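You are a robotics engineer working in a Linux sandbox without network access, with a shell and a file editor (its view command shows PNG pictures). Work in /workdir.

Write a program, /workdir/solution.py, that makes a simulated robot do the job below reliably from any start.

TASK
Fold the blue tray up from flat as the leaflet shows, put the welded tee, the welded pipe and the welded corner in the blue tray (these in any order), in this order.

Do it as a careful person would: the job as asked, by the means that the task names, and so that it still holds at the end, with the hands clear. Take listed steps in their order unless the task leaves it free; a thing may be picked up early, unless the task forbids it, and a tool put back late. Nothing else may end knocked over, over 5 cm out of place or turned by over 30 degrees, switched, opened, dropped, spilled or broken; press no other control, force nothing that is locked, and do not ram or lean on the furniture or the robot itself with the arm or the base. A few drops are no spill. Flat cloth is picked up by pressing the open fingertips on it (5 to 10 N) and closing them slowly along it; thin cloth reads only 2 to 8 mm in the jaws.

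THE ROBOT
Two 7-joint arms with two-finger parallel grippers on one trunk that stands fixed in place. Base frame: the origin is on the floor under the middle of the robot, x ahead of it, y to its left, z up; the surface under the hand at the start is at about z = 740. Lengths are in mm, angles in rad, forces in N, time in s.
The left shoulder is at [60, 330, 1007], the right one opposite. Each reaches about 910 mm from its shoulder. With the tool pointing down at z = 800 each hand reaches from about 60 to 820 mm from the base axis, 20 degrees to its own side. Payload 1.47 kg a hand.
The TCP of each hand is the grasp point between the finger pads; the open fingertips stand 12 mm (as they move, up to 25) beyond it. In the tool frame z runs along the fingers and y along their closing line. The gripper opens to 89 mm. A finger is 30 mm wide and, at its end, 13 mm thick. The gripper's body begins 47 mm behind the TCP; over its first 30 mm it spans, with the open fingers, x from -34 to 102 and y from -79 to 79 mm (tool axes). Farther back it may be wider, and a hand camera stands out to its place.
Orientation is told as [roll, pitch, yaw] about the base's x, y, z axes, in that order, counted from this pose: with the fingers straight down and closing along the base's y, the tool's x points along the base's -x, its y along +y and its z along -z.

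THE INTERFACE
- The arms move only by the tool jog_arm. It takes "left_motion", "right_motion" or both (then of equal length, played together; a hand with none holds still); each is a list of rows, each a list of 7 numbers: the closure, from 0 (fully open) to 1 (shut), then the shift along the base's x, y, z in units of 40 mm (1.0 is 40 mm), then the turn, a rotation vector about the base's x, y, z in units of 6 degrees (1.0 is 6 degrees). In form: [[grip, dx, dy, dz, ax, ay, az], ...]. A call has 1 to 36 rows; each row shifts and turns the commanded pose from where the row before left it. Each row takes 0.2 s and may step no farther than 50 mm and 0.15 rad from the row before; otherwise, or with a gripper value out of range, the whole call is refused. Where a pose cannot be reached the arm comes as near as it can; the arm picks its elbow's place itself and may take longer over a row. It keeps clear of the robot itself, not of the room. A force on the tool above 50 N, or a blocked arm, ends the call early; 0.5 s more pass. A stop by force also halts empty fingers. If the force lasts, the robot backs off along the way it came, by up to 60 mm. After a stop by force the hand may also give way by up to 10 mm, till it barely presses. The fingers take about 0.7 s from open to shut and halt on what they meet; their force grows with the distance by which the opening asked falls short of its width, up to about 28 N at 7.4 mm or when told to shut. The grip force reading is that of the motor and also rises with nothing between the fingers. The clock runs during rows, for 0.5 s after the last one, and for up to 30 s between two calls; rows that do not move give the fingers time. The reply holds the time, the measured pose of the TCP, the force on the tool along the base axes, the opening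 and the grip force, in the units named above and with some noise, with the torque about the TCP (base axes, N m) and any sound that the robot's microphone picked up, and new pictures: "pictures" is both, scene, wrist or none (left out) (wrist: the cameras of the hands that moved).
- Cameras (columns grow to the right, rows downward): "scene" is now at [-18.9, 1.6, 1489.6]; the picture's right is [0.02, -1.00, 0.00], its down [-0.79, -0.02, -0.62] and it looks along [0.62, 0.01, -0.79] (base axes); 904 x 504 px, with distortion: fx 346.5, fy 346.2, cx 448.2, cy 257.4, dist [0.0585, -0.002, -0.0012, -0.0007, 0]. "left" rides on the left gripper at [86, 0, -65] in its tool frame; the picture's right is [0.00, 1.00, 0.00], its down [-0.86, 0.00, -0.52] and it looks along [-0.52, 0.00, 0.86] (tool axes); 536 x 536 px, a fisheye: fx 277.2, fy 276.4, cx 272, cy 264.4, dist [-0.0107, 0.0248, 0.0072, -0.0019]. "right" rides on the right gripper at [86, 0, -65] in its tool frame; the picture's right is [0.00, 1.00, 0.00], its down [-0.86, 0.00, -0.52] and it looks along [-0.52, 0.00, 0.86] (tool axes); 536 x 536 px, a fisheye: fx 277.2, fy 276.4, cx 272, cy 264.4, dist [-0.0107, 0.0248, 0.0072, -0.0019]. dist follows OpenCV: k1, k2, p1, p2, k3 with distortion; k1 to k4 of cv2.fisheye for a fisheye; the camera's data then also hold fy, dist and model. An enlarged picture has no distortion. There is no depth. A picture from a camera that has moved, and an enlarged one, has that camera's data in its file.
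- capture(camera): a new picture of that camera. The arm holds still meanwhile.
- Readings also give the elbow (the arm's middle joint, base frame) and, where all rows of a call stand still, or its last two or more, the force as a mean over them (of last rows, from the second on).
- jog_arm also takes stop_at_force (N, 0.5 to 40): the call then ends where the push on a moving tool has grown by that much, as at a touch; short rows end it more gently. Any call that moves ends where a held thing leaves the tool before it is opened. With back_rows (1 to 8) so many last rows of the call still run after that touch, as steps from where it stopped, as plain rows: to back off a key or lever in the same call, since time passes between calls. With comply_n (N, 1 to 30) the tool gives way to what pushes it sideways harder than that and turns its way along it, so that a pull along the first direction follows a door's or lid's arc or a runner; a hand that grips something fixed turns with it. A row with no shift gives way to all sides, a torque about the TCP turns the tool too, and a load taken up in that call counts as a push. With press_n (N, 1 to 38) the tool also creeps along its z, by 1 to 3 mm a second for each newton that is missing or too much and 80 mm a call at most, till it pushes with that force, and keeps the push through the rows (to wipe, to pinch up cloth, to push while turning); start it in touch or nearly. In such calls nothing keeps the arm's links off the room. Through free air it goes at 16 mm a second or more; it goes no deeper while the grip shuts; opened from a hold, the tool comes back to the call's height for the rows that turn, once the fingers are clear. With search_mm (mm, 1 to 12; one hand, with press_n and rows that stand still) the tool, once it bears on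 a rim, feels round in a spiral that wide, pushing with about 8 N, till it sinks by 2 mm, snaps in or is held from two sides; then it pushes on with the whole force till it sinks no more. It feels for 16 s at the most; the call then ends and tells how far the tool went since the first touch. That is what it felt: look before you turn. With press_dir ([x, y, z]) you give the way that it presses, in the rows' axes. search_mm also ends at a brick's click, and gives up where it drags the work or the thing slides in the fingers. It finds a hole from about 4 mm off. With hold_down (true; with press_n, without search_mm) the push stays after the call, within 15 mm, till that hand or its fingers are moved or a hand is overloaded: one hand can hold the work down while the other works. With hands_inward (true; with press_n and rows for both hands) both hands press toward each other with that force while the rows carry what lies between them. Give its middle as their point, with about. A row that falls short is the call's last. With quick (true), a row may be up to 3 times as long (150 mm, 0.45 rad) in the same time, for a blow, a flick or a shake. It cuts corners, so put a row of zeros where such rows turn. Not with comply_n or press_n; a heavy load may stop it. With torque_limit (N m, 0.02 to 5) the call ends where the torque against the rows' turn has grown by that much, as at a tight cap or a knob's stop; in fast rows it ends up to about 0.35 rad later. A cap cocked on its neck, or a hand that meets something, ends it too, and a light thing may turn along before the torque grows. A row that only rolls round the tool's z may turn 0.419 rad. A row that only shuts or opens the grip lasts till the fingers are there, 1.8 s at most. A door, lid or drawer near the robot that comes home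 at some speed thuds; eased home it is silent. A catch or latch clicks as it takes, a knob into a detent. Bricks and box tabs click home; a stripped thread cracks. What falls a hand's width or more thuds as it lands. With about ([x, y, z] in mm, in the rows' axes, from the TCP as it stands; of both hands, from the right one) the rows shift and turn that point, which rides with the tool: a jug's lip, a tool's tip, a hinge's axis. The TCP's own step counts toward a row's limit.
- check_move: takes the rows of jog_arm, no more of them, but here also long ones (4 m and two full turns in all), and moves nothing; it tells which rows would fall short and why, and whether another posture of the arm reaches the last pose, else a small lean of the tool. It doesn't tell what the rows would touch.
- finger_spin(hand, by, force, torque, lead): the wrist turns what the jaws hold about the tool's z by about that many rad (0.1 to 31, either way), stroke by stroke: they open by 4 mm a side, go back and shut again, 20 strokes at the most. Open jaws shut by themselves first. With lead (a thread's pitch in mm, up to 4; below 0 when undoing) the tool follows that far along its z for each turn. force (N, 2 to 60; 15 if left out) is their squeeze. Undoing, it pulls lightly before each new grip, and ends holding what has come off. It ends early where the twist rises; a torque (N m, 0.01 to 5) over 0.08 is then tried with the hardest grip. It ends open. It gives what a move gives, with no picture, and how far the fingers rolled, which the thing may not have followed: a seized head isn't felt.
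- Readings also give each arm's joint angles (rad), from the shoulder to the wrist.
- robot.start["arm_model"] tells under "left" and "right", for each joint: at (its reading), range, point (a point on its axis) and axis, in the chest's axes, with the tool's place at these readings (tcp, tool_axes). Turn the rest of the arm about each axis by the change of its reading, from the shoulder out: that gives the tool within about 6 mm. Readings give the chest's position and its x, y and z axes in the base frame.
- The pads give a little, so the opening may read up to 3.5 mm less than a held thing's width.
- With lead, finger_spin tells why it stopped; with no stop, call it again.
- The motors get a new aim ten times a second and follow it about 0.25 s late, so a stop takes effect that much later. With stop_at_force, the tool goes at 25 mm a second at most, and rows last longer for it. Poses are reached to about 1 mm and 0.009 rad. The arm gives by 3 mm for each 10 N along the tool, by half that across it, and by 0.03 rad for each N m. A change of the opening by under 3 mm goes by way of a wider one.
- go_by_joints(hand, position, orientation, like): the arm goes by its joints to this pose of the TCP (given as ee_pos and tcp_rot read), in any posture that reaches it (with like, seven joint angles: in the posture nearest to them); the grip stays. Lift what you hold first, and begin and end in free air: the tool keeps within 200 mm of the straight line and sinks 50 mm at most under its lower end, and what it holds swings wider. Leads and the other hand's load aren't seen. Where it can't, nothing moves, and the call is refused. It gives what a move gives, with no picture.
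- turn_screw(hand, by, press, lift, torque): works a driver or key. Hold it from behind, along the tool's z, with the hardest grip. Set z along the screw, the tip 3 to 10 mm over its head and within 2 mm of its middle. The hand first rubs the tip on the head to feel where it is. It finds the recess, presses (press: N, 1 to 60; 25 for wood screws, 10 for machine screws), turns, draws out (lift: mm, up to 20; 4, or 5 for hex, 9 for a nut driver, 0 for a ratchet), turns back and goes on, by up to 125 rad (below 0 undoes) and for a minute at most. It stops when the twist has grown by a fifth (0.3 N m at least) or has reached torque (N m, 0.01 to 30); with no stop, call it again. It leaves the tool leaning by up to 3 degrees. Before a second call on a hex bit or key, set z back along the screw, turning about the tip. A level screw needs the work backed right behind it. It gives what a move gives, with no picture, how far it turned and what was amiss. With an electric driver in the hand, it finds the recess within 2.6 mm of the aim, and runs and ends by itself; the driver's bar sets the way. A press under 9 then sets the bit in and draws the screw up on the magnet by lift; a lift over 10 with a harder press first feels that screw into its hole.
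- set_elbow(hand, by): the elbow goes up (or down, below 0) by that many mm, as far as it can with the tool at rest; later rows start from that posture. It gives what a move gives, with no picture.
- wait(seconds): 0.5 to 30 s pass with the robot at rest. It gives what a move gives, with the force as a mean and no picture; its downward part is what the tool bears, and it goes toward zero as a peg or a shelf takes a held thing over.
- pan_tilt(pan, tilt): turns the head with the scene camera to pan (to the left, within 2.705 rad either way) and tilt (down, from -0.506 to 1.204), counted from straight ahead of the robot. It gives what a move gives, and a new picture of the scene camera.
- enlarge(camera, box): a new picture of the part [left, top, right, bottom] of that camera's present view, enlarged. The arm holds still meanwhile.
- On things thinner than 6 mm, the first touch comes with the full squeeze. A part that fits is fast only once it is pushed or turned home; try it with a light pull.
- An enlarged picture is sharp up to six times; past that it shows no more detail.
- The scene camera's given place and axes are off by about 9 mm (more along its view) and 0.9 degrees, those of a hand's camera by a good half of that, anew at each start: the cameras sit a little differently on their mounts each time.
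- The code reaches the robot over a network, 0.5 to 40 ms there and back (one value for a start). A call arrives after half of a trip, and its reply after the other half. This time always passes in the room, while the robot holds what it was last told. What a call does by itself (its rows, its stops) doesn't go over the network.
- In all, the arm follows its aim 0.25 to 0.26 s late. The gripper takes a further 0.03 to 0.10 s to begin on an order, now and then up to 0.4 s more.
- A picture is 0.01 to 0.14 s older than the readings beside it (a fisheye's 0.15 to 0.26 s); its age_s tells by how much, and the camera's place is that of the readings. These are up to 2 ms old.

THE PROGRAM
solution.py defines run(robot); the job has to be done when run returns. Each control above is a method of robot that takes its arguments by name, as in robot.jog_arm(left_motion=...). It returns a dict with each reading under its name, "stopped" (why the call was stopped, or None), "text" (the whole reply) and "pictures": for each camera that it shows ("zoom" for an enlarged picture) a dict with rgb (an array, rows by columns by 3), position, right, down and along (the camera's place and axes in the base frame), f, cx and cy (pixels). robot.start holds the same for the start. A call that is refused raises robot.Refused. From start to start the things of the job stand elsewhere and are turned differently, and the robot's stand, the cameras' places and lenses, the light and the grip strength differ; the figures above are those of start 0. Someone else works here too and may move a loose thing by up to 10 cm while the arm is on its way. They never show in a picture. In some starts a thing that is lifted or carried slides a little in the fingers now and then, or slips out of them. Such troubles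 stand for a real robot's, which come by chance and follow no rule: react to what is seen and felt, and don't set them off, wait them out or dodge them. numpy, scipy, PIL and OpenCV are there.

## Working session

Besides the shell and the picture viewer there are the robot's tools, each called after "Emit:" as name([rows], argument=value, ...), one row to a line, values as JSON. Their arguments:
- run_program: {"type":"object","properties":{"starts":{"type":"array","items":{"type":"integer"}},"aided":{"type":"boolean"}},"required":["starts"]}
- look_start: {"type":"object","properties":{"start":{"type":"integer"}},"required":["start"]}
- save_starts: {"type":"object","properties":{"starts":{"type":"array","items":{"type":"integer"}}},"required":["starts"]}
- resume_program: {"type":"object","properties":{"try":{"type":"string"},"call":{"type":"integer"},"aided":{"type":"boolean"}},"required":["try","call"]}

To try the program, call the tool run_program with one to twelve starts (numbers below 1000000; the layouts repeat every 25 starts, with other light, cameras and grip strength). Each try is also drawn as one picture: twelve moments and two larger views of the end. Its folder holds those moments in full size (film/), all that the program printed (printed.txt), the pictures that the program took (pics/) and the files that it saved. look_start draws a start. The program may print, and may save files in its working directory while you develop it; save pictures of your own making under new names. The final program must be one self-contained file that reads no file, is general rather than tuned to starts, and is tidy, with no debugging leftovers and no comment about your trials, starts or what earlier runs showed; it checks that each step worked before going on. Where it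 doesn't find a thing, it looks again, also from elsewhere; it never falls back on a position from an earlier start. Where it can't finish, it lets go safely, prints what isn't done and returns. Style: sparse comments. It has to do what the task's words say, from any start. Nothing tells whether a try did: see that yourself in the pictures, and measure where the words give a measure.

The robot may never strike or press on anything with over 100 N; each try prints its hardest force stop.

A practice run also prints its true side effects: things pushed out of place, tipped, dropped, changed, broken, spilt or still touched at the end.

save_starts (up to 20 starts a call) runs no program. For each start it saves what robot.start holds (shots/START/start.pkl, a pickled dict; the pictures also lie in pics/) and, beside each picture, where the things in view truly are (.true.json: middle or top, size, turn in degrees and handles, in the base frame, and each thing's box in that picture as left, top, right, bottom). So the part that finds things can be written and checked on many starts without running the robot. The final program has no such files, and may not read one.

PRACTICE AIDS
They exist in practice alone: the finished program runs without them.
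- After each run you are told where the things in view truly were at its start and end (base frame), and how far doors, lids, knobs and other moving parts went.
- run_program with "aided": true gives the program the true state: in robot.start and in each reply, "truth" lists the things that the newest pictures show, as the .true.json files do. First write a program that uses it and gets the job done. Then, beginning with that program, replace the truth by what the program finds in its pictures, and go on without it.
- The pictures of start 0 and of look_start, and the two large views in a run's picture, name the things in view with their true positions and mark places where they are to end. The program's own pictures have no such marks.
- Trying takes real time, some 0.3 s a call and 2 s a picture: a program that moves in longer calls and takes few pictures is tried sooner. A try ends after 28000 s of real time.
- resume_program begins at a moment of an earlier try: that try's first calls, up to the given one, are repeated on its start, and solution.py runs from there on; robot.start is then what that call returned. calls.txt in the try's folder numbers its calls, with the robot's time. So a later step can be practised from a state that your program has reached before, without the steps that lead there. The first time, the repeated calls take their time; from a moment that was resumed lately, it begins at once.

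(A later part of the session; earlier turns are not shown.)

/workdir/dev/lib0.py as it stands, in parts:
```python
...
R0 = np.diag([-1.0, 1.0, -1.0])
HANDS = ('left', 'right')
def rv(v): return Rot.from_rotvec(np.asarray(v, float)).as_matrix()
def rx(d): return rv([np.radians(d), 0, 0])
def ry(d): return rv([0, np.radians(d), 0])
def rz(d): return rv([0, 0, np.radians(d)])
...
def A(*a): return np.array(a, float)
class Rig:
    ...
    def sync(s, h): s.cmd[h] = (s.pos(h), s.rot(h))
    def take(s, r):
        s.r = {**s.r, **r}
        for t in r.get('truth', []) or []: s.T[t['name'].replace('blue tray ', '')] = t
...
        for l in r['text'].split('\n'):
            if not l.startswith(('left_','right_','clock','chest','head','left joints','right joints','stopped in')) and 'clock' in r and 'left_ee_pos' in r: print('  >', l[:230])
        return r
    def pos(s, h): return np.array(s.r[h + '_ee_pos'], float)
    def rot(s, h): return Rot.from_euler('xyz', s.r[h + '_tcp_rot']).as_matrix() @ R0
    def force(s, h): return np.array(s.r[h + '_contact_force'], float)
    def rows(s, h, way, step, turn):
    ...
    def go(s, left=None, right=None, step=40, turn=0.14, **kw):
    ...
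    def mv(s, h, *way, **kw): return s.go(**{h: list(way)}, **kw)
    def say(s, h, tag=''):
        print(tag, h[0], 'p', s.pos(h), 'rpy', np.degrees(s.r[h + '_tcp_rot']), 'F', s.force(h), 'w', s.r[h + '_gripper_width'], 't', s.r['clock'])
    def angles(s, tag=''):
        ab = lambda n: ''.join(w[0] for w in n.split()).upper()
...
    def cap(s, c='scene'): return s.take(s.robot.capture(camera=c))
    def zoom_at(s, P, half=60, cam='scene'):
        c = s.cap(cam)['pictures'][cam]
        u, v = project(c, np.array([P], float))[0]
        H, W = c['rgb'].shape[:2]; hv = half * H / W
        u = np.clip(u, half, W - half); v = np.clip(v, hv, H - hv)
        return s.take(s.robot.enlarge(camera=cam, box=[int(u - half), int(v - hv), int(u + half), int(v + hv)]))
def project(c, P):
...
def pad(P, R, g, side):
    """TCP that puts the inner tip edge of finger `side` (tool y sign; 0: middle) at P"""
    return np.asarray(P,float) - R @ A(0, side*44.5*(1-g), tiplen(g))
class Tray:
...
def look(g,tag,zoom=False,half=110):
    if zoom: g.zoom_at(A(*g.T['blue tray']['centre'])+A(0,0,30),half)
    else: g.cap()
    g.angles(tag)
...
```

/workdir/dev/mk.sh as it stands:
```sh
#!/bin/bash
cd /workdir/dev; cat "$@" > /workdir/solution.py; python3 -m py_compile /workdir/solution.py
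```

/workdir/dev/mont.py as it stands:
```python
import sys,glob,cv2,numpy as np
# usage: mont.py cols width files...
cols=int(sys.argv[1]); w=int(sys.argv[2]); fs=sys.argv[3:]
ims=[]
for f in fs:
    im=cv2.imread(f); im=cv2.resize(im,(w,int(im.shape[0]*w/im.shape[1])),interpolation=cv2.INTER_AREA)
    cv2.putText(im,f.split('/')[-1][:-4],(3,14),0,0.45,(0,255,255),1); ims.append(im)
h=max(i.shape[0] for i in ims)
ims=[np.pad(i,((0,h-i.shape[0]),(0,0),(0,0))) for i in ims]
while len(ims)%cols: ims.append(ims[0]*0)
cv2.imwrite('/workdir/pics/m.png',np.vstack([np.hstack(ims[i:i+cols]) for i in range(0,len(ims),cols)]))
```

```bash
cd /workdir/dev && sed -i "s/'right joints','stopped in'/'right joints','stopped in','stops so far'/" lib0.py && cat > e9.py <<'E'
def run(robot):
    g = Rig(robot)
    g.go(left=[(A(420,400,1000),)])
    c=g.cap()['pictures']['scene']
    ctr=A(480,-40,1000)
    al=(ctr-c['position']); al/=np.linalg.norm(al)
    rt=np.cross(al,A(0,0,1)); rt/=np.linalg.norm(rt); dn=np.cross(al,rt)
    ims=[]
    for name,R,gr in (('x',np.c_[-al,-rt,dn],0),('x',np.c_[-al,-rt,dn],1),('y',np.c_[-rt,al,dn],1)):
        print(np.linalg.det(R))
        if np.linalg.det(R)<0: R[:,1]*=-1
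        p=ctr+dn*90
        g.mv('right',(p,R,gr),(None,),(None,),(None,),(None,)); g.say('right')
        z=g.zoom_at(ctr,150)['pictures']['zoom']; im=z['rgb'][:,:,::-1].copy()
        p,R=g.pos('right'),g.rot('right'); ax=1 if name=='x' else 0
        for a in range(-120,121,20):
            for b in range(-220,41,20):
                v=np.zeros(3); v[ax]=a; v[2]=b
                u=project(z,(p+R@v)[None])[0].astype(int); cv2.circle(im,tuple(u),2,(0,0,255) if a and b else (0,255,0),-1)
                if a==-120 or b==40: cv2.putText(im,str(b if a==-120 else a),tuple(u+3),0,0.35,(255,255,0),1)
        ims.append(im[:,200:704])
    cv2.imwrite('grid.png',np.hstack(ims))
E
./mk.sh lib0.py e9.py; cd ..; python3 dev/mont.py 3 420 runs/016_start7/film/0[1-3]* $(ls runs/016_start7/pics/*zoom.png | sed -n 3,5p)
```

```text
(no output)
```

View /workdir/pics/m.png

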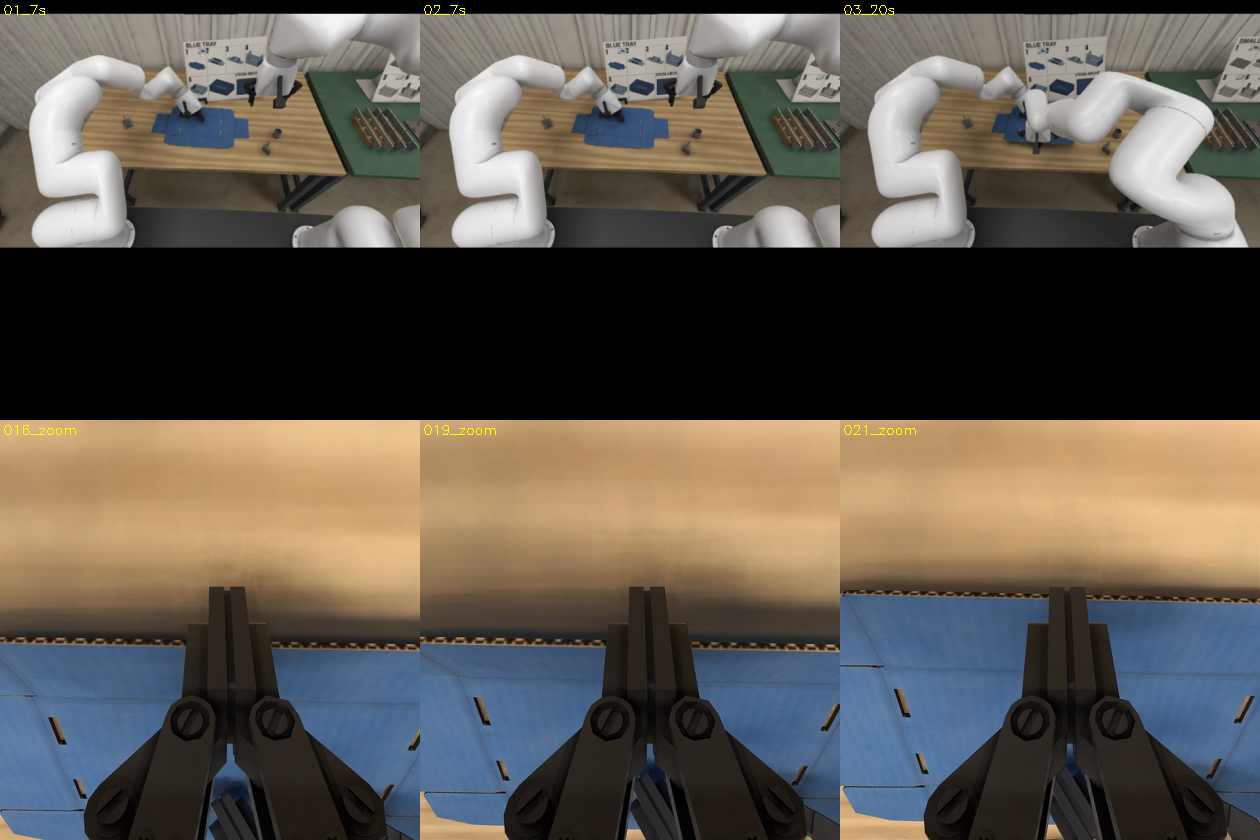

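Emit:
run_program(starts=[7])

```text
start 7: the program ran to its end; ended at 10 s after 11 calls; force stops 0; side effects: none; picture: runs/017_start7/film.png
truly, at the start (base frame, mm): blue tray middle [565.0, 71.0, 741.0], turned -92.0 degrees; welded tee middle [566.0, 444.0, 758.0], turned -146.0 degrees; blue tray inside top [569.0, 71.0, 743.0], turned -92.0 degrees; welded pipe middle [515.0, -297.0, 760.0], turned 98.0 degrees; welded corner middle [431.0, -246.0, 758.0], turned -140.0 degrees; blue tray right front ear middle [463.0, -60.0, 741.0], turned to 0.0 degrees (shut 90.0, open 0.0); blue tray right inner wall middle [556.0, -138.0, 741.0], turned to 0.0 degrees (shut 90.0, open 0.0); blue tray right wall top middle [558.0, -103.0, 741.0], turned to 0.0 degrees (shut 90.0, open 0.0); blue tray left front ear middle [474.0, 210.0, 741.0], turned to 0.0 degrees (shut 90.0, open 0.0); blue tray right outer wall middle [559.0, -69.0, 741.0], turned to 0.0 degrees (shut 90.0, open 0.0); blue tray front wall middle [467.0, 75.0, 741.0], turned to 0.0 degrees (shut 90.0, open 0.0); blue tray left outer wall middle [570.0, 211.0, 741.0], turned to 0.0 degrees (shut 90.0, open 0.0); blue tray left wall top middle [572.0, 246.0, 741.0], turned to 0.0 degrees (shut 90.0, open 0.0); blue tray left inner wall middle [573.0, 280.0, 741.0], turned to 0.0 degrees (shut 90.0, open 0.0); blue tray right back ear middle [656.0, -67.0, 741.0], turned to 0.0 degrees (shut 90.0, open 0.0); blue tray left back ear middle [667.0, 202.0, 741.0], turned to 0.0 degrees (shut 90.0, open 0.0)
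truly, at the end (base frame, mm): blue tray middle [565.0, 71.0, 741.0], turned -92.0 degrees; welded tee middle [566.0, 444.0, 758.0], turned -146.0 degrees; blue tray inside top [569.0, 71.0, 743.0], turned -92.0 degrees; welded pipe middle [515.0, -297.0, 760.0], turned 98.0 degrees; welded corner middle [431.0, -246.0, 758.0], turned -140.0 degrees; blue tray right front ear middle [463.0, -60.0, 741.0], turned to 0.0 degrees (shut 90.0, open 0.0); blue tray front wall middle [467.0, 75.0, 741.0], turned to 0.0 degrees (shut 90.0, open 0.0); blue tray right outer wall middle [559.0, -69.0, 741.0], turned to 0.0 degrees (shut 90.0, open 0.0); blue tray right wall top middle [558.0, -103.0, 741.0], turned to 0.0 degrees (shut 90.0, open 0.0); blue tray right inner wall middle [556.0, -138.0, 741.0], turned to 0.0 degrees (shut 90.0, open 0.0); blue tray right back ear middle [656.0, -67.0, 741.0], turned to 0.0 degrees (shut 90.0, open 0.0); blue tray left front ear middle [474.0, 210.0, 741.0], turned to 0.0 degrees (shut 90.0, open 0.0); blue tray left inner wall middle [573.0, 280.0, 741.0], turned to 0.0 degrees (shut 90.0, open 0.0); blue tray back wall middle [663.0, 67.0, 741.0], turned to 0.0 degrees (shut 90.0, open 0.0); blue tray left wall top middle [572.0, 246.0, 741.0], turned to 0.0 degrees (shut 90.0, open 0.0); blue tray left outer wall middle [570.0, 211.0, 741.0], turned to 0.0 degrees (shut 90.0, open 0.0)
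truly, parts that move: blue tray right front ear turns from 90 (shut) to 0 (open) degrees: 0 at the start, 0 to 0 on the way, 0 at the end; blue tray right inner wall turns from 90 (shut) to 0 (open) degrees: 0 at the start, 0 to 0 on the way, 0 at the end; blue tray right wall top turns from 90 (shut) to 0 (open) degrees: 0 at the start, 0 to 0 on the way, 0 at the end; blue tray left front ear turns from 90 (shut) to 0 (open) degrees: 0 at the start, 0 to 0 on the way, 0 at the end; blue tray right outer wall turns from 90 (shut) to 0 (open) degrees: 0 at the start, 0 to 0 on the way, 0 at the end; blue tray front wall turns from 90 (shut) to 0 (open) degrees: 0 at the start, 0 to 0 on the way, 0 at the end; blue tray left outer wall turns from 90 (shut) to 0 (open) degrees: 0 at the start, 0 to 0 on the way, 0 at the end; blue tray left wall top turns from 90 (shut) to 0 (open) degrees: 0 at the start, 0 to 0 on the way, 0 at the end
1.0
 r p [416.5 -33.8 934.4] rpy [-0.1 44.2 -4.8] F [-1.3 -0.4  0.1] w 88.8 t 4.5
1.0
 r p [416.5 -33.9 934.5] rpy [-0.1 44.2 -4.8] F [ 0.4 -0.7  0. ] w 0.0 t 6.7
1.0
 r p [417.6 -35.6 935.5] rpy [-44.   -0.1 -94.7] F [0.5 0.3 0.2] w 0.0 t 10.5
```

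View /workdir/runs/017_start7/grid.png

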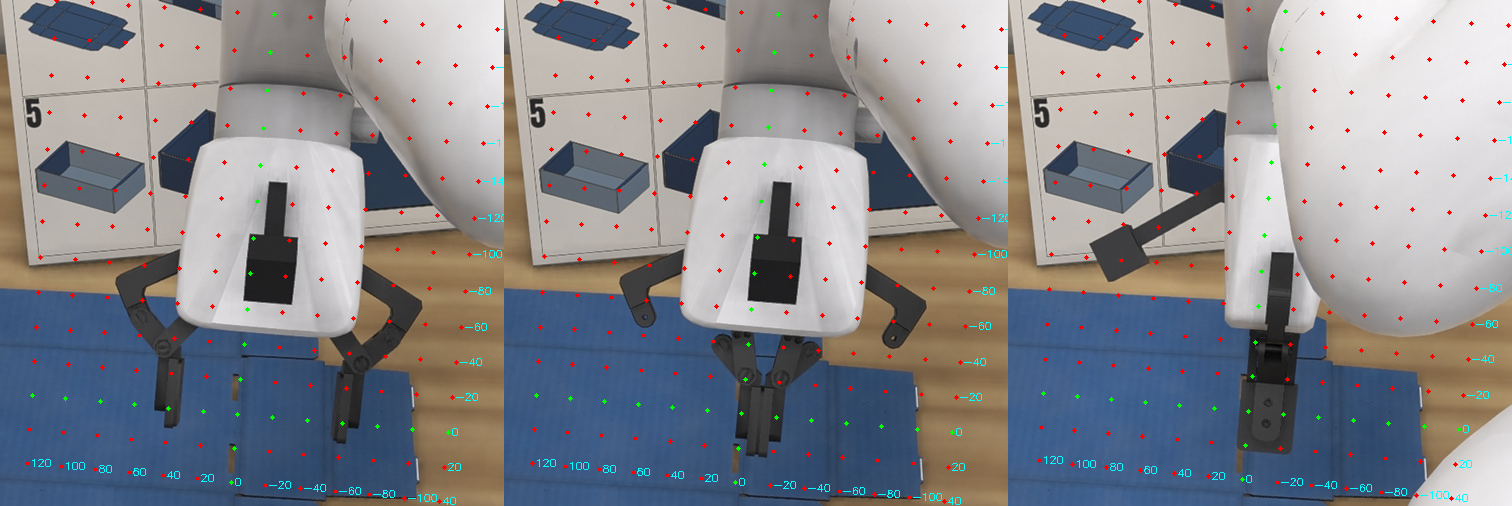

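```bash
cd /workdir/dev && cat > clear.py <<'E'
BOXES=[((-29,29),(-50,50),(-100,-47)),((-38,38),(-50,50),(-215,-100)),((-8,8),(-81,81),(-100,-36)),((68,104),(-16,16),(-104,-60)),((25,70),(-6,6),(-130,-90)),((-67,-30),(-22,22),(-145,-95)),((-15,15),(-14,14),(-47,24.5))]
_B=np.array(BOXES,float)
_P=np.vstack([np.array(np.meshgrid(*[np.linspace(a,b,max(2,int((b-a)/12)+1)) for a,b in bx])).reshape(3,-1).T for bx in BOXES])
def gap(a,b):
    X=((_P@a[1].T+a[0])-b[0])@b[1]
    d=np.maximum(np.maximum(_B[None,:,:,0]-X[:,None],X[:,None]-_B[None,:,:,1]),0)
    return np.linalg.norm(d,axis=2).min()
_jog=Rig.go
def _go(s,left=None,right=None,**kw):
    p={h:list(s.cmd[h]) for h in HANDS}; keep=dict(s.cmd),dict(s.grip)
    m={h:s.rows(h,w,kw.get('step',40),kw.get('turn',.14)) for h,w in (('left',left),('right',right)) if w}
    s.cmd,s.grip=keep; worst=1e9
    for i in range(max(len(v) for v in m.values())):
        for h,v in m.items():
            if i<len(v): p[h]=[p[h][0]+40*np.array(v[i][1:4]),rv(np.radians(6*np.array(v[i][4:])))@p[h][1]]
        if np.linalg.norm(p['left'][0]-p['right'][0])<330: worst=min(worst,gap(p['left'],p['right']))
    if worst<15: print('   !! hand gap %.0f'%worst)
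    return _jog(s,left=left,right=right,**kw)
Rig.go=_go
E
cat > steps.py <<'E'
STILL=[(None,)]
def settle(g,h,n=3): return g.mv(h,*STILL*n)
def hold(g,h,t,x,y,R,n=28,bias=(0,0)):
    g.mv(h,(pad(t(x,y,90),R,1,0),R,1),(pad(t(x,y,16),R,1,0),))
    g.mv(h,(pad(t(x,y,-3),R,1,0),),step=3,stop_at_force=3)
    p=g.cmd[h][0]; b=t.R@A(*bias,0)
    g.mv(h,*STILL*3,*[(p+b*i/5,) for i in range(1,6)],*STILL*2,press_n=n,press_dir=[0,0,-1],hold_down=True)
    print('hold',h,g.force(h))
def long_wall(g,s,over=105):
    """s=-1 near wall (right hand lifts), s=+1 far wall (left lifts)"""
    w,h=('right','left') if s<0 else ('left','right')
    g.cap(); t=Tray(g)
    if s>0: t.R=t.R@rz(180)
    RH=t.R@ry(0 if s>0 else 8)@rx(-32)@rz(180)@R0
    RW=t.R@ry(-1)@R0
    Q=lambda x,z: pad(t(x,0,z),RW,1,0)-t.R@ry(-1)@A(15,0,0)
    g.mv(w,(Q(-145,90),RW,1))
    hold(g,h,t,20,-4,RH,bias=(-3,0))
    g.mv(w,(Q(-136,8),))
    g.mv(w,(Q(-136,-4),),step=2,stop_at_force=3)
    z0=(g.pos(w)-Q(-136,0))[2]-0.4
    P=lambda x,z: Q(x,z+z0)
    at=lambda: (t.R.T@(g.pos(w)-P(0,0)))[::2]
    F=lambda k=w: (t.R.T@g.force(k))[::2]
    g.mv(w,(P(-135,0),),(P(-120,0),),step=2,stop_at_force=5)
    x0=at()[0]; print('edge',x0,F(),F(h))
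    g.mv(w,(P(x0+7,0),),*STILL*3,step=3); print('preload',at(),F(),F(h))
    xh=at()[0]+63
    arc=lambda th,r: (P(xh-r*np.cos(np.radians(th)),r*np.sin(np.radians(th))+ (2 if th>3 else 0)*np.cos(np.radians(th))),)
    r0=xh-(x0+7)
    for seg in ((3,6,10,15,20),(25,30,35,40),(46,52,58,65)):
        g.mv(w,*[arc(th,r0+min(th,50)/50*1) for th in seg],*STILL*2)
        g.cap(w); g.angles(f'{seg[-1]} {at()} {F()} {F(h)}')
    g.mv(w,(P(xh-12,48),),(P(xh-1,45),),step=6)
    xt=xh-1.5+43.5*np.tan(np.radians(over-90))
    c=xt+2
    for i in range(2):
        g.mv(w,(P(c,45),),*STILL*2,step=5); c+=xt-at()[0]
        g.cap(w); g.angles(f'over {xt:.1f} {at()} {F()} {F(h)}')
    g.mv(w,(P(xh-25,47),),step=10); g.mv(w,(P(xh-40,110),))
    g.sync(h); g.mv(h,(g.pos(h)+A(0,0,110),)); g.sync(h)
    look(g,'rest',1)
E
cat > e10.py <<'E'
def run(robot):
    g = Rig(robot); g.cap('left'); t=Tray(g)
    g.go(left=[(A(560,250,900),rz(90)@R0,1),(None,rz(178)@R0)],right=[(A(420,-120,900),R0,1)])
    long_wall(g,-1)
    g.go(left=[(A(690,130,900),)],right=[(A(500,-100,900),)])
    long_wall(g,1)
    g.take(robot.wait(seconds=20)); look(g,'20s')
E
./mk.sh lib0.py clear.py steps.py e10.py
```

```text
(no output)
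```

Emit:
run_program(starts=[7], aided=true)

```text
start 7: the program ran to its end; ended at 86 s after 55 calls; force stops 0; side effects: none; picture: runs/018_start7/film.png
truly, at the start (base frame, mm): blue tray middle [565.0, 71.0, 741.0], turned -92.0 degrees; welded tee middle [566.0, 444.0, 758.0], turned -146.0 degrees; blue tray inside top [569.0, 71.0, 743.0], turned -92.0 degrees; welded pipe middle [515.0, -297.0, 760.0], turned 98.0 degrees; welded corner middle [431.0, -246.0, 758.0], turned -140.0 degrees; blue tray right front ear middle [463.0, -60.0, 741.0], turned to 0.0 degrees (shut 90.0, open 0.0); blue tray right inner wall middle [556.0, -138.0, 741.0], turned to 0.0 degrees (shut 90.0, open 0.0); blue tray right wall top middle [558.0, -103.0, 741.0], turned to 0.0 degrees (shut 90.0, open 0.0); blue tray left front ear middle [474.0, 210.0, 741.0], turned to 0.0 degrees (shut 90.0, open 0.0); blue tray right outer wall middle [559.0, -69.0, 741.0], turned to 0.0 degrees (shut 90.0, open 0.0); blue tray front wall middle [467.0, 75.0, 741.0], turned to 0.0 degrees (shut 90.0, open 0.0); blue tray left outer wall middle [570.0, 211.0, 741.0], turned to 0.0 degrees (shut 90.0, open 0.0); blue tray left wall top middle [572.0, 246.0, 741.0], turned to 0.0 degrees (shut 90.0, open 0.0); blue tray left inner wall middle [573.0, 280.0, 741.0], turned to 0.0 degrees (shut 90.0, open 0.0); blue tray right back ear middle [656.0, -67.0, 741.0], turned to 0.0 degrees (shut 90.0, open 0.0); blue tray left back ear middle [667.0, 202.0, 741.0], turned to 0.0 degrees (shut 90.0, open 0.0)
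truly, at the end (base frame, mm): blue tray middle [571.0, 73.0, 741.0], turned -92.0 degrees; welded tee middle [566.0, 444.0, 758.0], turned -146.0 degrees; blue tray inside top [575.0, 73.0, 743.0], turned -92.0 degrees; welded pipe middle [515.0, -297.0, 760.0], turned 98.0 degrees; welded corner middle [431.0, -246.0, 758.0], turned -140.0 degrees; blue tray back wall middle [669.0, 70.0, 742.0], turned to 0.0 degrees (shut 90.0, open 0.0); blue tray front wall middle [473.0, 77.0, 742.0], turned to 0.1 degrees (shut 90.0, open 0.0); blue tray right outer wall middle [565.0, -66.0, 742.0], turned to 0.1 degrees (shut 90.0, open 0.0); blue tray right front ear middle [469.0, -57.0, 742.0], turned to 0.0 degrees (shut 90.0, open 0.0); blue tray left outer wall middle [576.0, 213.0, 742.0], turned to 0.0 degrees (shut 90.0, open 0.0); blue tray right back ear middle [662.0, -65.0, 742.0], turned to 0.0 degrees (shut 90.0, open 0.0); blue tray left back ear middle [673.0, 204.0, 742.0], turned to 0.0 degrees (shut 90.0, open 0.0); blue tray left front ear middle [479.0, 212.0, 742.0], turned to 0.0 degrees (shut 90.0, open 0.0); blue tray right wall top middle [564.0, -101.0, 742.0], turned to -0.0 degrees (shut 90.0, open 0.0); blue tray left wall top middle [578.0, 248.0, 742.0], turned to -0.0 degrees (shut 90.0, open 0.0); leaflet middle [871.0, -46.0, 873.0], turned -84.0 degrees
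truly, parts that move: blue tray right front ear turns from 90 (shut) to 0 (open) degrees: 0 at the start, 0 to 0 on the way, 0 at the end; blue tray right inner wall turns from 90 (shut) to 0 (open) degrees: 0 at the start, 0 to 0 on the way, -0 at the end; blue tray right wall top turns from 90 (shut) to 0 (open) degrees: 0 at the start, 0 to 0 on the way, -0 at the end; blue tray left front ear turns from 90 (shut) to 0 (open) degrees: 0 at the start, 0 to 0 on the way, 0 at the end; blue tray right outer wall turns from 90 (shut) to 0 (open) degrees: 0 at the start, 0 to 0.1 on the way, 0.1 at the end; blue tray front wall turns from 90 (shut) to 0 (open) degrees: 0 at the start, 0 to 0.1 on the way, 0.1 at the end; blue tray left outer wall turns from 90 (shut) to 0 (open) degrees: 0 at the start, 0 to 0 on the way, 0 at the end; blue tray left wall top turns from 90 (shut) to 0 (open) degrees: 0 at the start, 0 to 0 on the way, -0 at the end
hold left [-5.9  4.6 26.7]
edge -135.56425379497514 [-0.4  0.4] [-5.5 26.6]
preload [-128.7    0.1] [-1.2  2.5] [-5.6 27.4]
20 [-124.9   22.1] [0.7 0.2] [-5.8 28.1]  [567.0, 71.0, 741.0] -92.0 0
40 [-113.9   41.8] [ 0.1 -0.3] [-5.5 27.1]  [567.0, 71.0, 741.0] -92.0 0
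65 [-91.6  57.8] [-0.7  0.5] [-5.5 26.2]  [567.0, 70.0, 741.0] -92.0 0
   !! hand gap 6
over -55.5 [-52.4  43.3] [0.  0.1] [-5.5 27.2]  [567.0, 70.0, 741.0] -92.0 0
   !! hand gap 9
over -55.5 [-55.2  43.4] [-0.1  0.2] [-6.3 27. ]  [567.0, 70.0, 741.0] -92.0 0
rest  [566.0, 71.0, 741.0] -92.0 0
hold right [-8.2 -5.8 27.7]
edge -119.33573295089312 [-0.3  0. ] [ 7.2 28.7]
preload [-112.   -1.] [-0.2 -0.6] [ 8.9 27.3]
20 [-108.7   23.5] [-0.4 -0.9] [ 7.1 27.7]  [571.0, 74.0, 741.0] -92.0 0
40 [-97.6  42.5] [0.1 0.1] [ 7.5 27.1]  [571.0, 74.0, 741.0] -92.0 0
   !! hand gap 13
65 [-76.1  58.2] [-0.5 -0.3] [ 8.6 26.6]  [571.0, 74.0, 741.0] -92.0 0
   !! hand gap 0
   !! hand gap 0
over -38.9 [-40.8  45.7] [-11.8  -1.6] [11.7 28.3]  [571.0, 74.0, 741.0] -92.0 0
   !! hand gap 0
over -38.9 [-39.9  45.8] [-13.7  -2.4] [11.7 28.2]  [571.0, 74.0, 741.0] -92.0 0
   !! hand gap 0
rest  [571.0, 73.0, 741.0] -92.0 0
20s  [571.0, 73.0, 741.0] -92.0 0
```

```bash
cd /workdir; ls; ls dev runs; cat dev/lib0.py; cat dev/clear.py; cat dev/steps.py; cat dev/e10.py
```

```text
__pycache__
dev
pics
runs
shots
solution.py
start0
dev:
clear.py
e1.py
e10.py
e2.py
e3.py
e4.py
e5.py
e6.py
e7.py
e8.py
e9.py
lib0.py
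mk.sh
mont.py
steps.py

runs:
002_start0
003_start7
004_start7
005_start7
006_start7
007_start7
008_start7
009_start7
010_start7
011_start7
012_start7
013_start7
014_start7
015_start7
016_start7
017_start7
018_start7
import numpy as np, cv2, pickle, time
from scipy.spatial.transform import Rotation as Rot
np.set_printoptions(precision=1, suppress=True, linewidth=200)
R0 = np.diag([-1.0, 1.0, -1.0])
HANDS = ('left', 'right')
def rv(v): return Rot.from_rotvec(np.asarray(v, float)).as_matrix()
def rx(d): return rv([np.radians(d), 0, 0])
def ry(d): return rv([0, np.radians(d), 0])
def rz(d): return rv([0, 0, np.radians(d)])
def logr(R): return Rot.from_matrix(R).as_rotvec()
def A(*a): return np.array(a, float)
class Rig:
    def __init__(s, robot):
        s.robot = robot; s.r = robot.start; s.T = {}
        s.grip = {h: float(np.clip(1 - s.r[h + '_gripper_width'] / 89, 0, 1)) for h in HANDS}
        s.take(s.r); s.cmd={}
        for h in HANDS: s.sync(h)
        s.camtool={}
        for h in HANDS:
            c=s.r.get('pictures',{}).get(h)
            if c is None: c=s.cap(h)['pictures'][h]
            R=s.rot(h); c={k:v for k,v in c.items() if k!='rgb'}
            c.update(position=R.T@(c['position']-s.pos(h)),right=R.T@c['right'],down=R.T@c['down'],along=R.T@c['along']); s.camtool[h]=c
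    def sync(s, h): s.cmd[h] = (s.pos(h), s.rot(h))
    def take(s, r):
        s.r = {**s.r, **r}
        for t in r.get('truth', []) or []: s.T[t['name'].replace('blue tray ', '')] = t
        if r.get('stopped'): (None if 'as much as was asked' in r['stopped'] else print('   STOP', r['stopped'][:150]))
        for l in r['text'].split('\n'):
            if not l.startswith(('left_','right_','clock','chest','head','left joints','right joints','stopped in','stops so far')) and 'clock' in r and 'left_ee_pos' in r: print('  >', l[:230])
        return r
    def pos(s, h): return np.array(s.r[h + '_ee_pos'], float)
    def rot(s, h): return Rot.from_euler('xyz', s.r[h + '_tcp_rot']).as_matrix() @ R0
    def force(s, h): return np.array(s.r[h + '_contact_force'], float)
    def rows(s, h, way, step, turn):
        (p, R), g = s.cmd[h], s.grip[h]
        out = []
        for w in way:
            q = p if w[0] is None else np.asarray(w[0], float)
            Q = R if len(w) < 2 or w[1] is None else w[1]
            g = g if len(w) < 3 or w[2] is None else w[2]
            st = step if len(w) < 4 else w[3]
            d, a = q - p, logr(Q @ R.T)
            n = max(1, int(np.ceil(max(np.linalg.norm(d) / st, np.linalg.norm(a) / turn))))
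            out += [[g, *(d / n / 40), *(np.degrees(a) / n / 6)]] * n
            p, R = q, Q
        s.grip[h] = g; s.cmd[h] = (p, R)
        return [[float(x) for x in r] for r in out]
    def go(s, left=None, right=None, step=40, turn=0.14, **kw):
        m = {h: s.rows(h, w, step, turn) for h, w in (('left', left), ('right', right)) if w}
        n = max(len(v) for v in m.values())
        for h, v in m.items(): v += [[s.grip[h], 0, 0, 0, 0, 0, 0]] * (n - len(v))
        pics = kw.pop('pictures', None)
        for i in range(0, n, 36):
            k = dict(kw)
            if pics and i + 36 >= n: k['pictures'] = pics
            r = s.take(s.robot.jog_arm(**{h + '_motion': v[i:i + 36] for h, v in m.items()}, **k))
            if 'out of reach' in r['text'] and not r['stopped']:
                for h in m:
                    if h+' hand out of reach' in r['text']: s.sync(h)
            if r['stopped']:
                for h in m: s.sync(h)
                break
        return r
    def mv(s, h, *way, **kw): return s.go(**{h: list(way)}, **kw)
    def say(s, h, tag=''):
        print(tag, h[0], 'p', s.pos(h), 'rpy', np.degrees(s.r[h + '_tcp_rot']), 'F', s.force(h), 'w', s.r[h + '_gripper_width'], 't', s.r['clock'])
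    def angles(s, tag=''):
        ab = lambda n: ''.join(w[0] for w in n.split()).upper()
        print(tag, ' '.join(f"{ab(n)}={t['now']:.0f}" for n, t in sorted(s.T.items()) if 'now' in t and abs(t['now'])>0.6), s.T['blue tray']['centre'], s.T['blue tray']['yaw'], s.T['blue tray']['tilt'])
    def cap(s, c='scene'): return s.take(s.robot.capture(camera=c))
    def zoom_at(s, P, half=60, cam='scene'):
        c = s.cap(cam)['pictures'][cam]
        u, v = project(c, np.array([P], float))[0]
        H, W = c['rgb'].shape[:2]; hv = half * H / W
        u = np.clip(u, half, W - half); v = np.clip(v, hv, H - hv)
        return s.take(s.robot.enlarge(camera=cam, box=[int(u - half), int(v - hv), int(u + half), int(v + hv)]))
def project(c, P):
    M = np.array([c['right'], c['down'], c['along']])
    X = (P - c['position']) @ M.T
    d = c.get('dist'); fy = c.get('fy', c['f'])
    if c.get('model') == 'fisheye':
        r = np.hypot(X[:, 0], X[:, 1]) + 1e-9; th = np.arctan2(r, X[:, 2])
        k = th * (1 + d[0] * th**2 + d[1] * th**4 + d[2] * th**6 + d[3] * th**8) / r
        x, y = X[:, 0] * k, X[:, 1] * k
    else:
        x, y = X[:, 0] / X[:, 2], X[:, 1] / X[:, 2]
        if d is not None:
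            r2 = x * x + y * y; k = 1 + d[0] * r2 + d[1] * r2**2 + d[4] * r2**3
            x, y = x * k + 2 * d[2] * x * y + d[3] * (r2 + 2 * x * x), y * k + d[2] * (r2 + 2 * y * y) + 2 * d[3] * x * y
    return np.c_[c['f'] * x + c['cx'], fy * y + c['cy']]

def tiplen(g): return float(np.interp(g,[0,.125,.25,.375,.5,.75,1],[12.4,16.3,19.5,22,23.9,25.3,24.5]))
def pad(P, R, g, side):
    """TCP that puts the inner tip edge of finger `side` (tool y sign; 0: middle) at P"""
    return np.asarray(P,float) - R @ A(0, side*44.5*(1-g), tiplen(g))
class Tray:
    def __init__(s, g):
        t=g.T['blue tray']; s.a=(t['yaw']-90+90)%180-90; s.R=rz(s.a); s.c=A(*t['centre'][:2],740)
    def __call__(s,x,y,z): return s.c+s.R@A(x,y,z)
def look(g,tag,zoom=False,half=110):
    if zoom: g.zoom_at(A(*g.T['blue tray']['centre'])+A(0,0,30),half)
    else: g.cap()
    g.angles(tag)
def tipzoom(g,h,side,half=45):
    p=g.pos(h)+g.rot(h)@A(0,side*g.r[h+'_gripper_width']/2,tiplen(1-g.r[h+'_gripper_width']/89))
    c=dict(g.camtool[h]); R=g.rot(h)
    c.update(position=g.pos(h)+R@c['position'],right=R@c['right'],down=R@c['down'],along=R@c['along'])
    u,v=project(c,p[None])[0]; u=np.clip(u,half,536-half); v=np.clip(v,half,536-half)
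    return g.take(g.robot.enlarge(camera=h,box=[int(u-half),int(v-half),int(u+half),int(v+half)]))
BOXES=[((-29,29),(-50,50),(-100,-47)),((-38,38),(-50,50),(-215,-100)),((-8,8),(-81,81),(-100,-36)),((68,104),(-16,16),(-104,-60)),((25,70),(-6,6),(-130,-90)),((-67,-30),(-22,22),(-145,-95)),((-15,15),(-14,14),(-47,24.5))]
_B=np.array(BOXES,float)
_P=np.vstack([np.array(np.meshgrid(*[np.linspace(a,b,max(2,int((b-a)/12)+1)) for a,b in bx])).reshape(3,-1).T for bx in BOXES])
def gap(a,b):
    X=((_P@a[1].T+a[0])-b[0])@b[1]
    d=np.maximum(np.maximum(_B[None,:,:,0]-X[:,None],X[:,None]-_B[None,:,:,1]),0)
    return np.linalg.norm(d,axis=2).min()
_jog=Rig.go
def _go(s,left=None,right=None,**kw):
    p={h:list(s.cmd[h]) for h in HANDS}; keep=dict(s.cmd),dict(s.grip)
    m={h:s.rows(h,w,kw.get('step',40),kw.get('turn',.14)) for h,w in (('left',left),('right',right)) if w}
    s.cmd,s.grip=keep; worst=1e9
    for i in range(max(len(v) for v in m.values())):
        for h,v in m.items():
            if i<len(v): p[h]=[p[h][0]+40*np.array(v[i][1:4]),rv(np.radians(6*np.array(v[i][4:])))@p[h][1]]
        if np.linalg.norm(p['left'][0]-p['right'][0])<330: worst=min(worst,gap(p['left'],p['right']))
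    if worst<15: print('   !! hand gap %.0f'%worst)
    return _jog(s,left=left,right=right,**kw)
Rig.go=_go
STILL=[(None,)]
def settle(g,h,n=3): return g.mv(h,*STILL*n)
def hold(g,h,t,x,y,R,n=28,bias=(0,0)):
    g.mv(h,(pad(t(x,y,90),R,1,0),R,1),(pad(t(x,y,16),R,1,0),))
    g.mv(h,(pad(t(x,y,-3),R,1,0),),step=3,stop_at_force=3)
    p=g.cmd[h][0]; b=t.R@A(*bias,0)
    g.mv(h,*STILL*3,*[(p+b*i/5,) for i in range(1,6)],*STILL*2,press_n=n,press_dir=[0,0,-1],hold_down=True)
    print('hold',h,g.force(h))
def long_wall(g,s,over=105):
    """s=-1 near wall (right hand lifts), s=+1 far wall (left lifts)"""
    w,h=('right','left') if s<0 else ('left','right')
    g.cap(); t=Tray(g)
    if s>0: t.R=t.R@rz(180)
    RH=t.R@ry(0 if s>0 else 8)@rx(-32)@rz(180)@R0
    RW=t.R@ry(-1)@R0
    Q=lambda x,z: pad(t(x,0,z),RW,1,0)-t.R@ry(-1)@A(15,0,0)
    g.mv(w,(Q(-145,90),RW,1))
    hold(g,h,t,20,-4,RH,bias=(-3,0))
    g.mv(w,(Q(-136,8),))
    g.mv(w,(Q(-136,-4),),step=2,stop_at_force=3)
    z0=(g.pos(w)-Q(-136,0))[2]-0.4
    P=lambda x,z: Q(x,z+z0)
    at=lambda: (t.R.T@(g.pos(w)-P(0,0)))[::2]
    F=lambda k=w: (t.R.T@g.force(k))[::2]
    g.mv(w,(P(-135,0),),(P(-120,0),),step=2,stop_at_force=5)
    x0=at()[0]; print('edge',x0,F(),F(h))
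    g.mv(w,(P(x0+7,0),),*STILL*3,step=3); print('preload',at(),F(),F(h))
    xh=at()[0]+63
    arc=lambda th,r: (P(xh-r*np.cos(np.radians(th)),r*np.sin(np.radians(th))+ (2 if th>3 else 0)*np.cos(np.radians(th))),)
    r0=xh-(x0+7)
    for seg in ((3,6,10,15,20),(25,30,35,40),(46,52,58,65)):
        g.mv(w,*[arc(th,r0+min(th,50)/50*1) for th in seg],*STILL*2)
        g.cap(w); g.angles(f'{seg[-1]} {at()} {F()} {F(h)}')
    g.mv(w,(P(xh-12,48),),(P(xh-1,45),),step=6)
    xt=xh-1.5+43.5*np.tan(np.radians(over-90))
    c=xt+2
    for i in range(2):
        g.mv(w,(P(c,45),),*STILL*2,step=5); c+=xt-at()[0]
        g.cap(w); g.angles(f'over {xt:.1f} {at()} {F()} {F(h)}')
    g.mv(w,(P(xh-25,47),),step=10); g.mv(w,(P(xh-40,110),))
    g.sync(h); g.mv(h,(g.pos(h)+A(0,0,110),)); g.sync(h)
    look(g,'rest',1)
def run(robot):
    g = Rig(robot); g.cap('left'); t=Tray(g)
    g.go(left=[(A(560,250,900),rz(90)@R0,1),(None,rz(178)@R0)],right=[(A(420,-120,900),R0,1)])
    long_wall(g,-1)
    g.go(left=[(A(690,130,900),)],right=[(A(500,-100,900),)])
    long_wall(g,1)
    g.take(robot.wait(seconds=20)); look(g,'20s')
```

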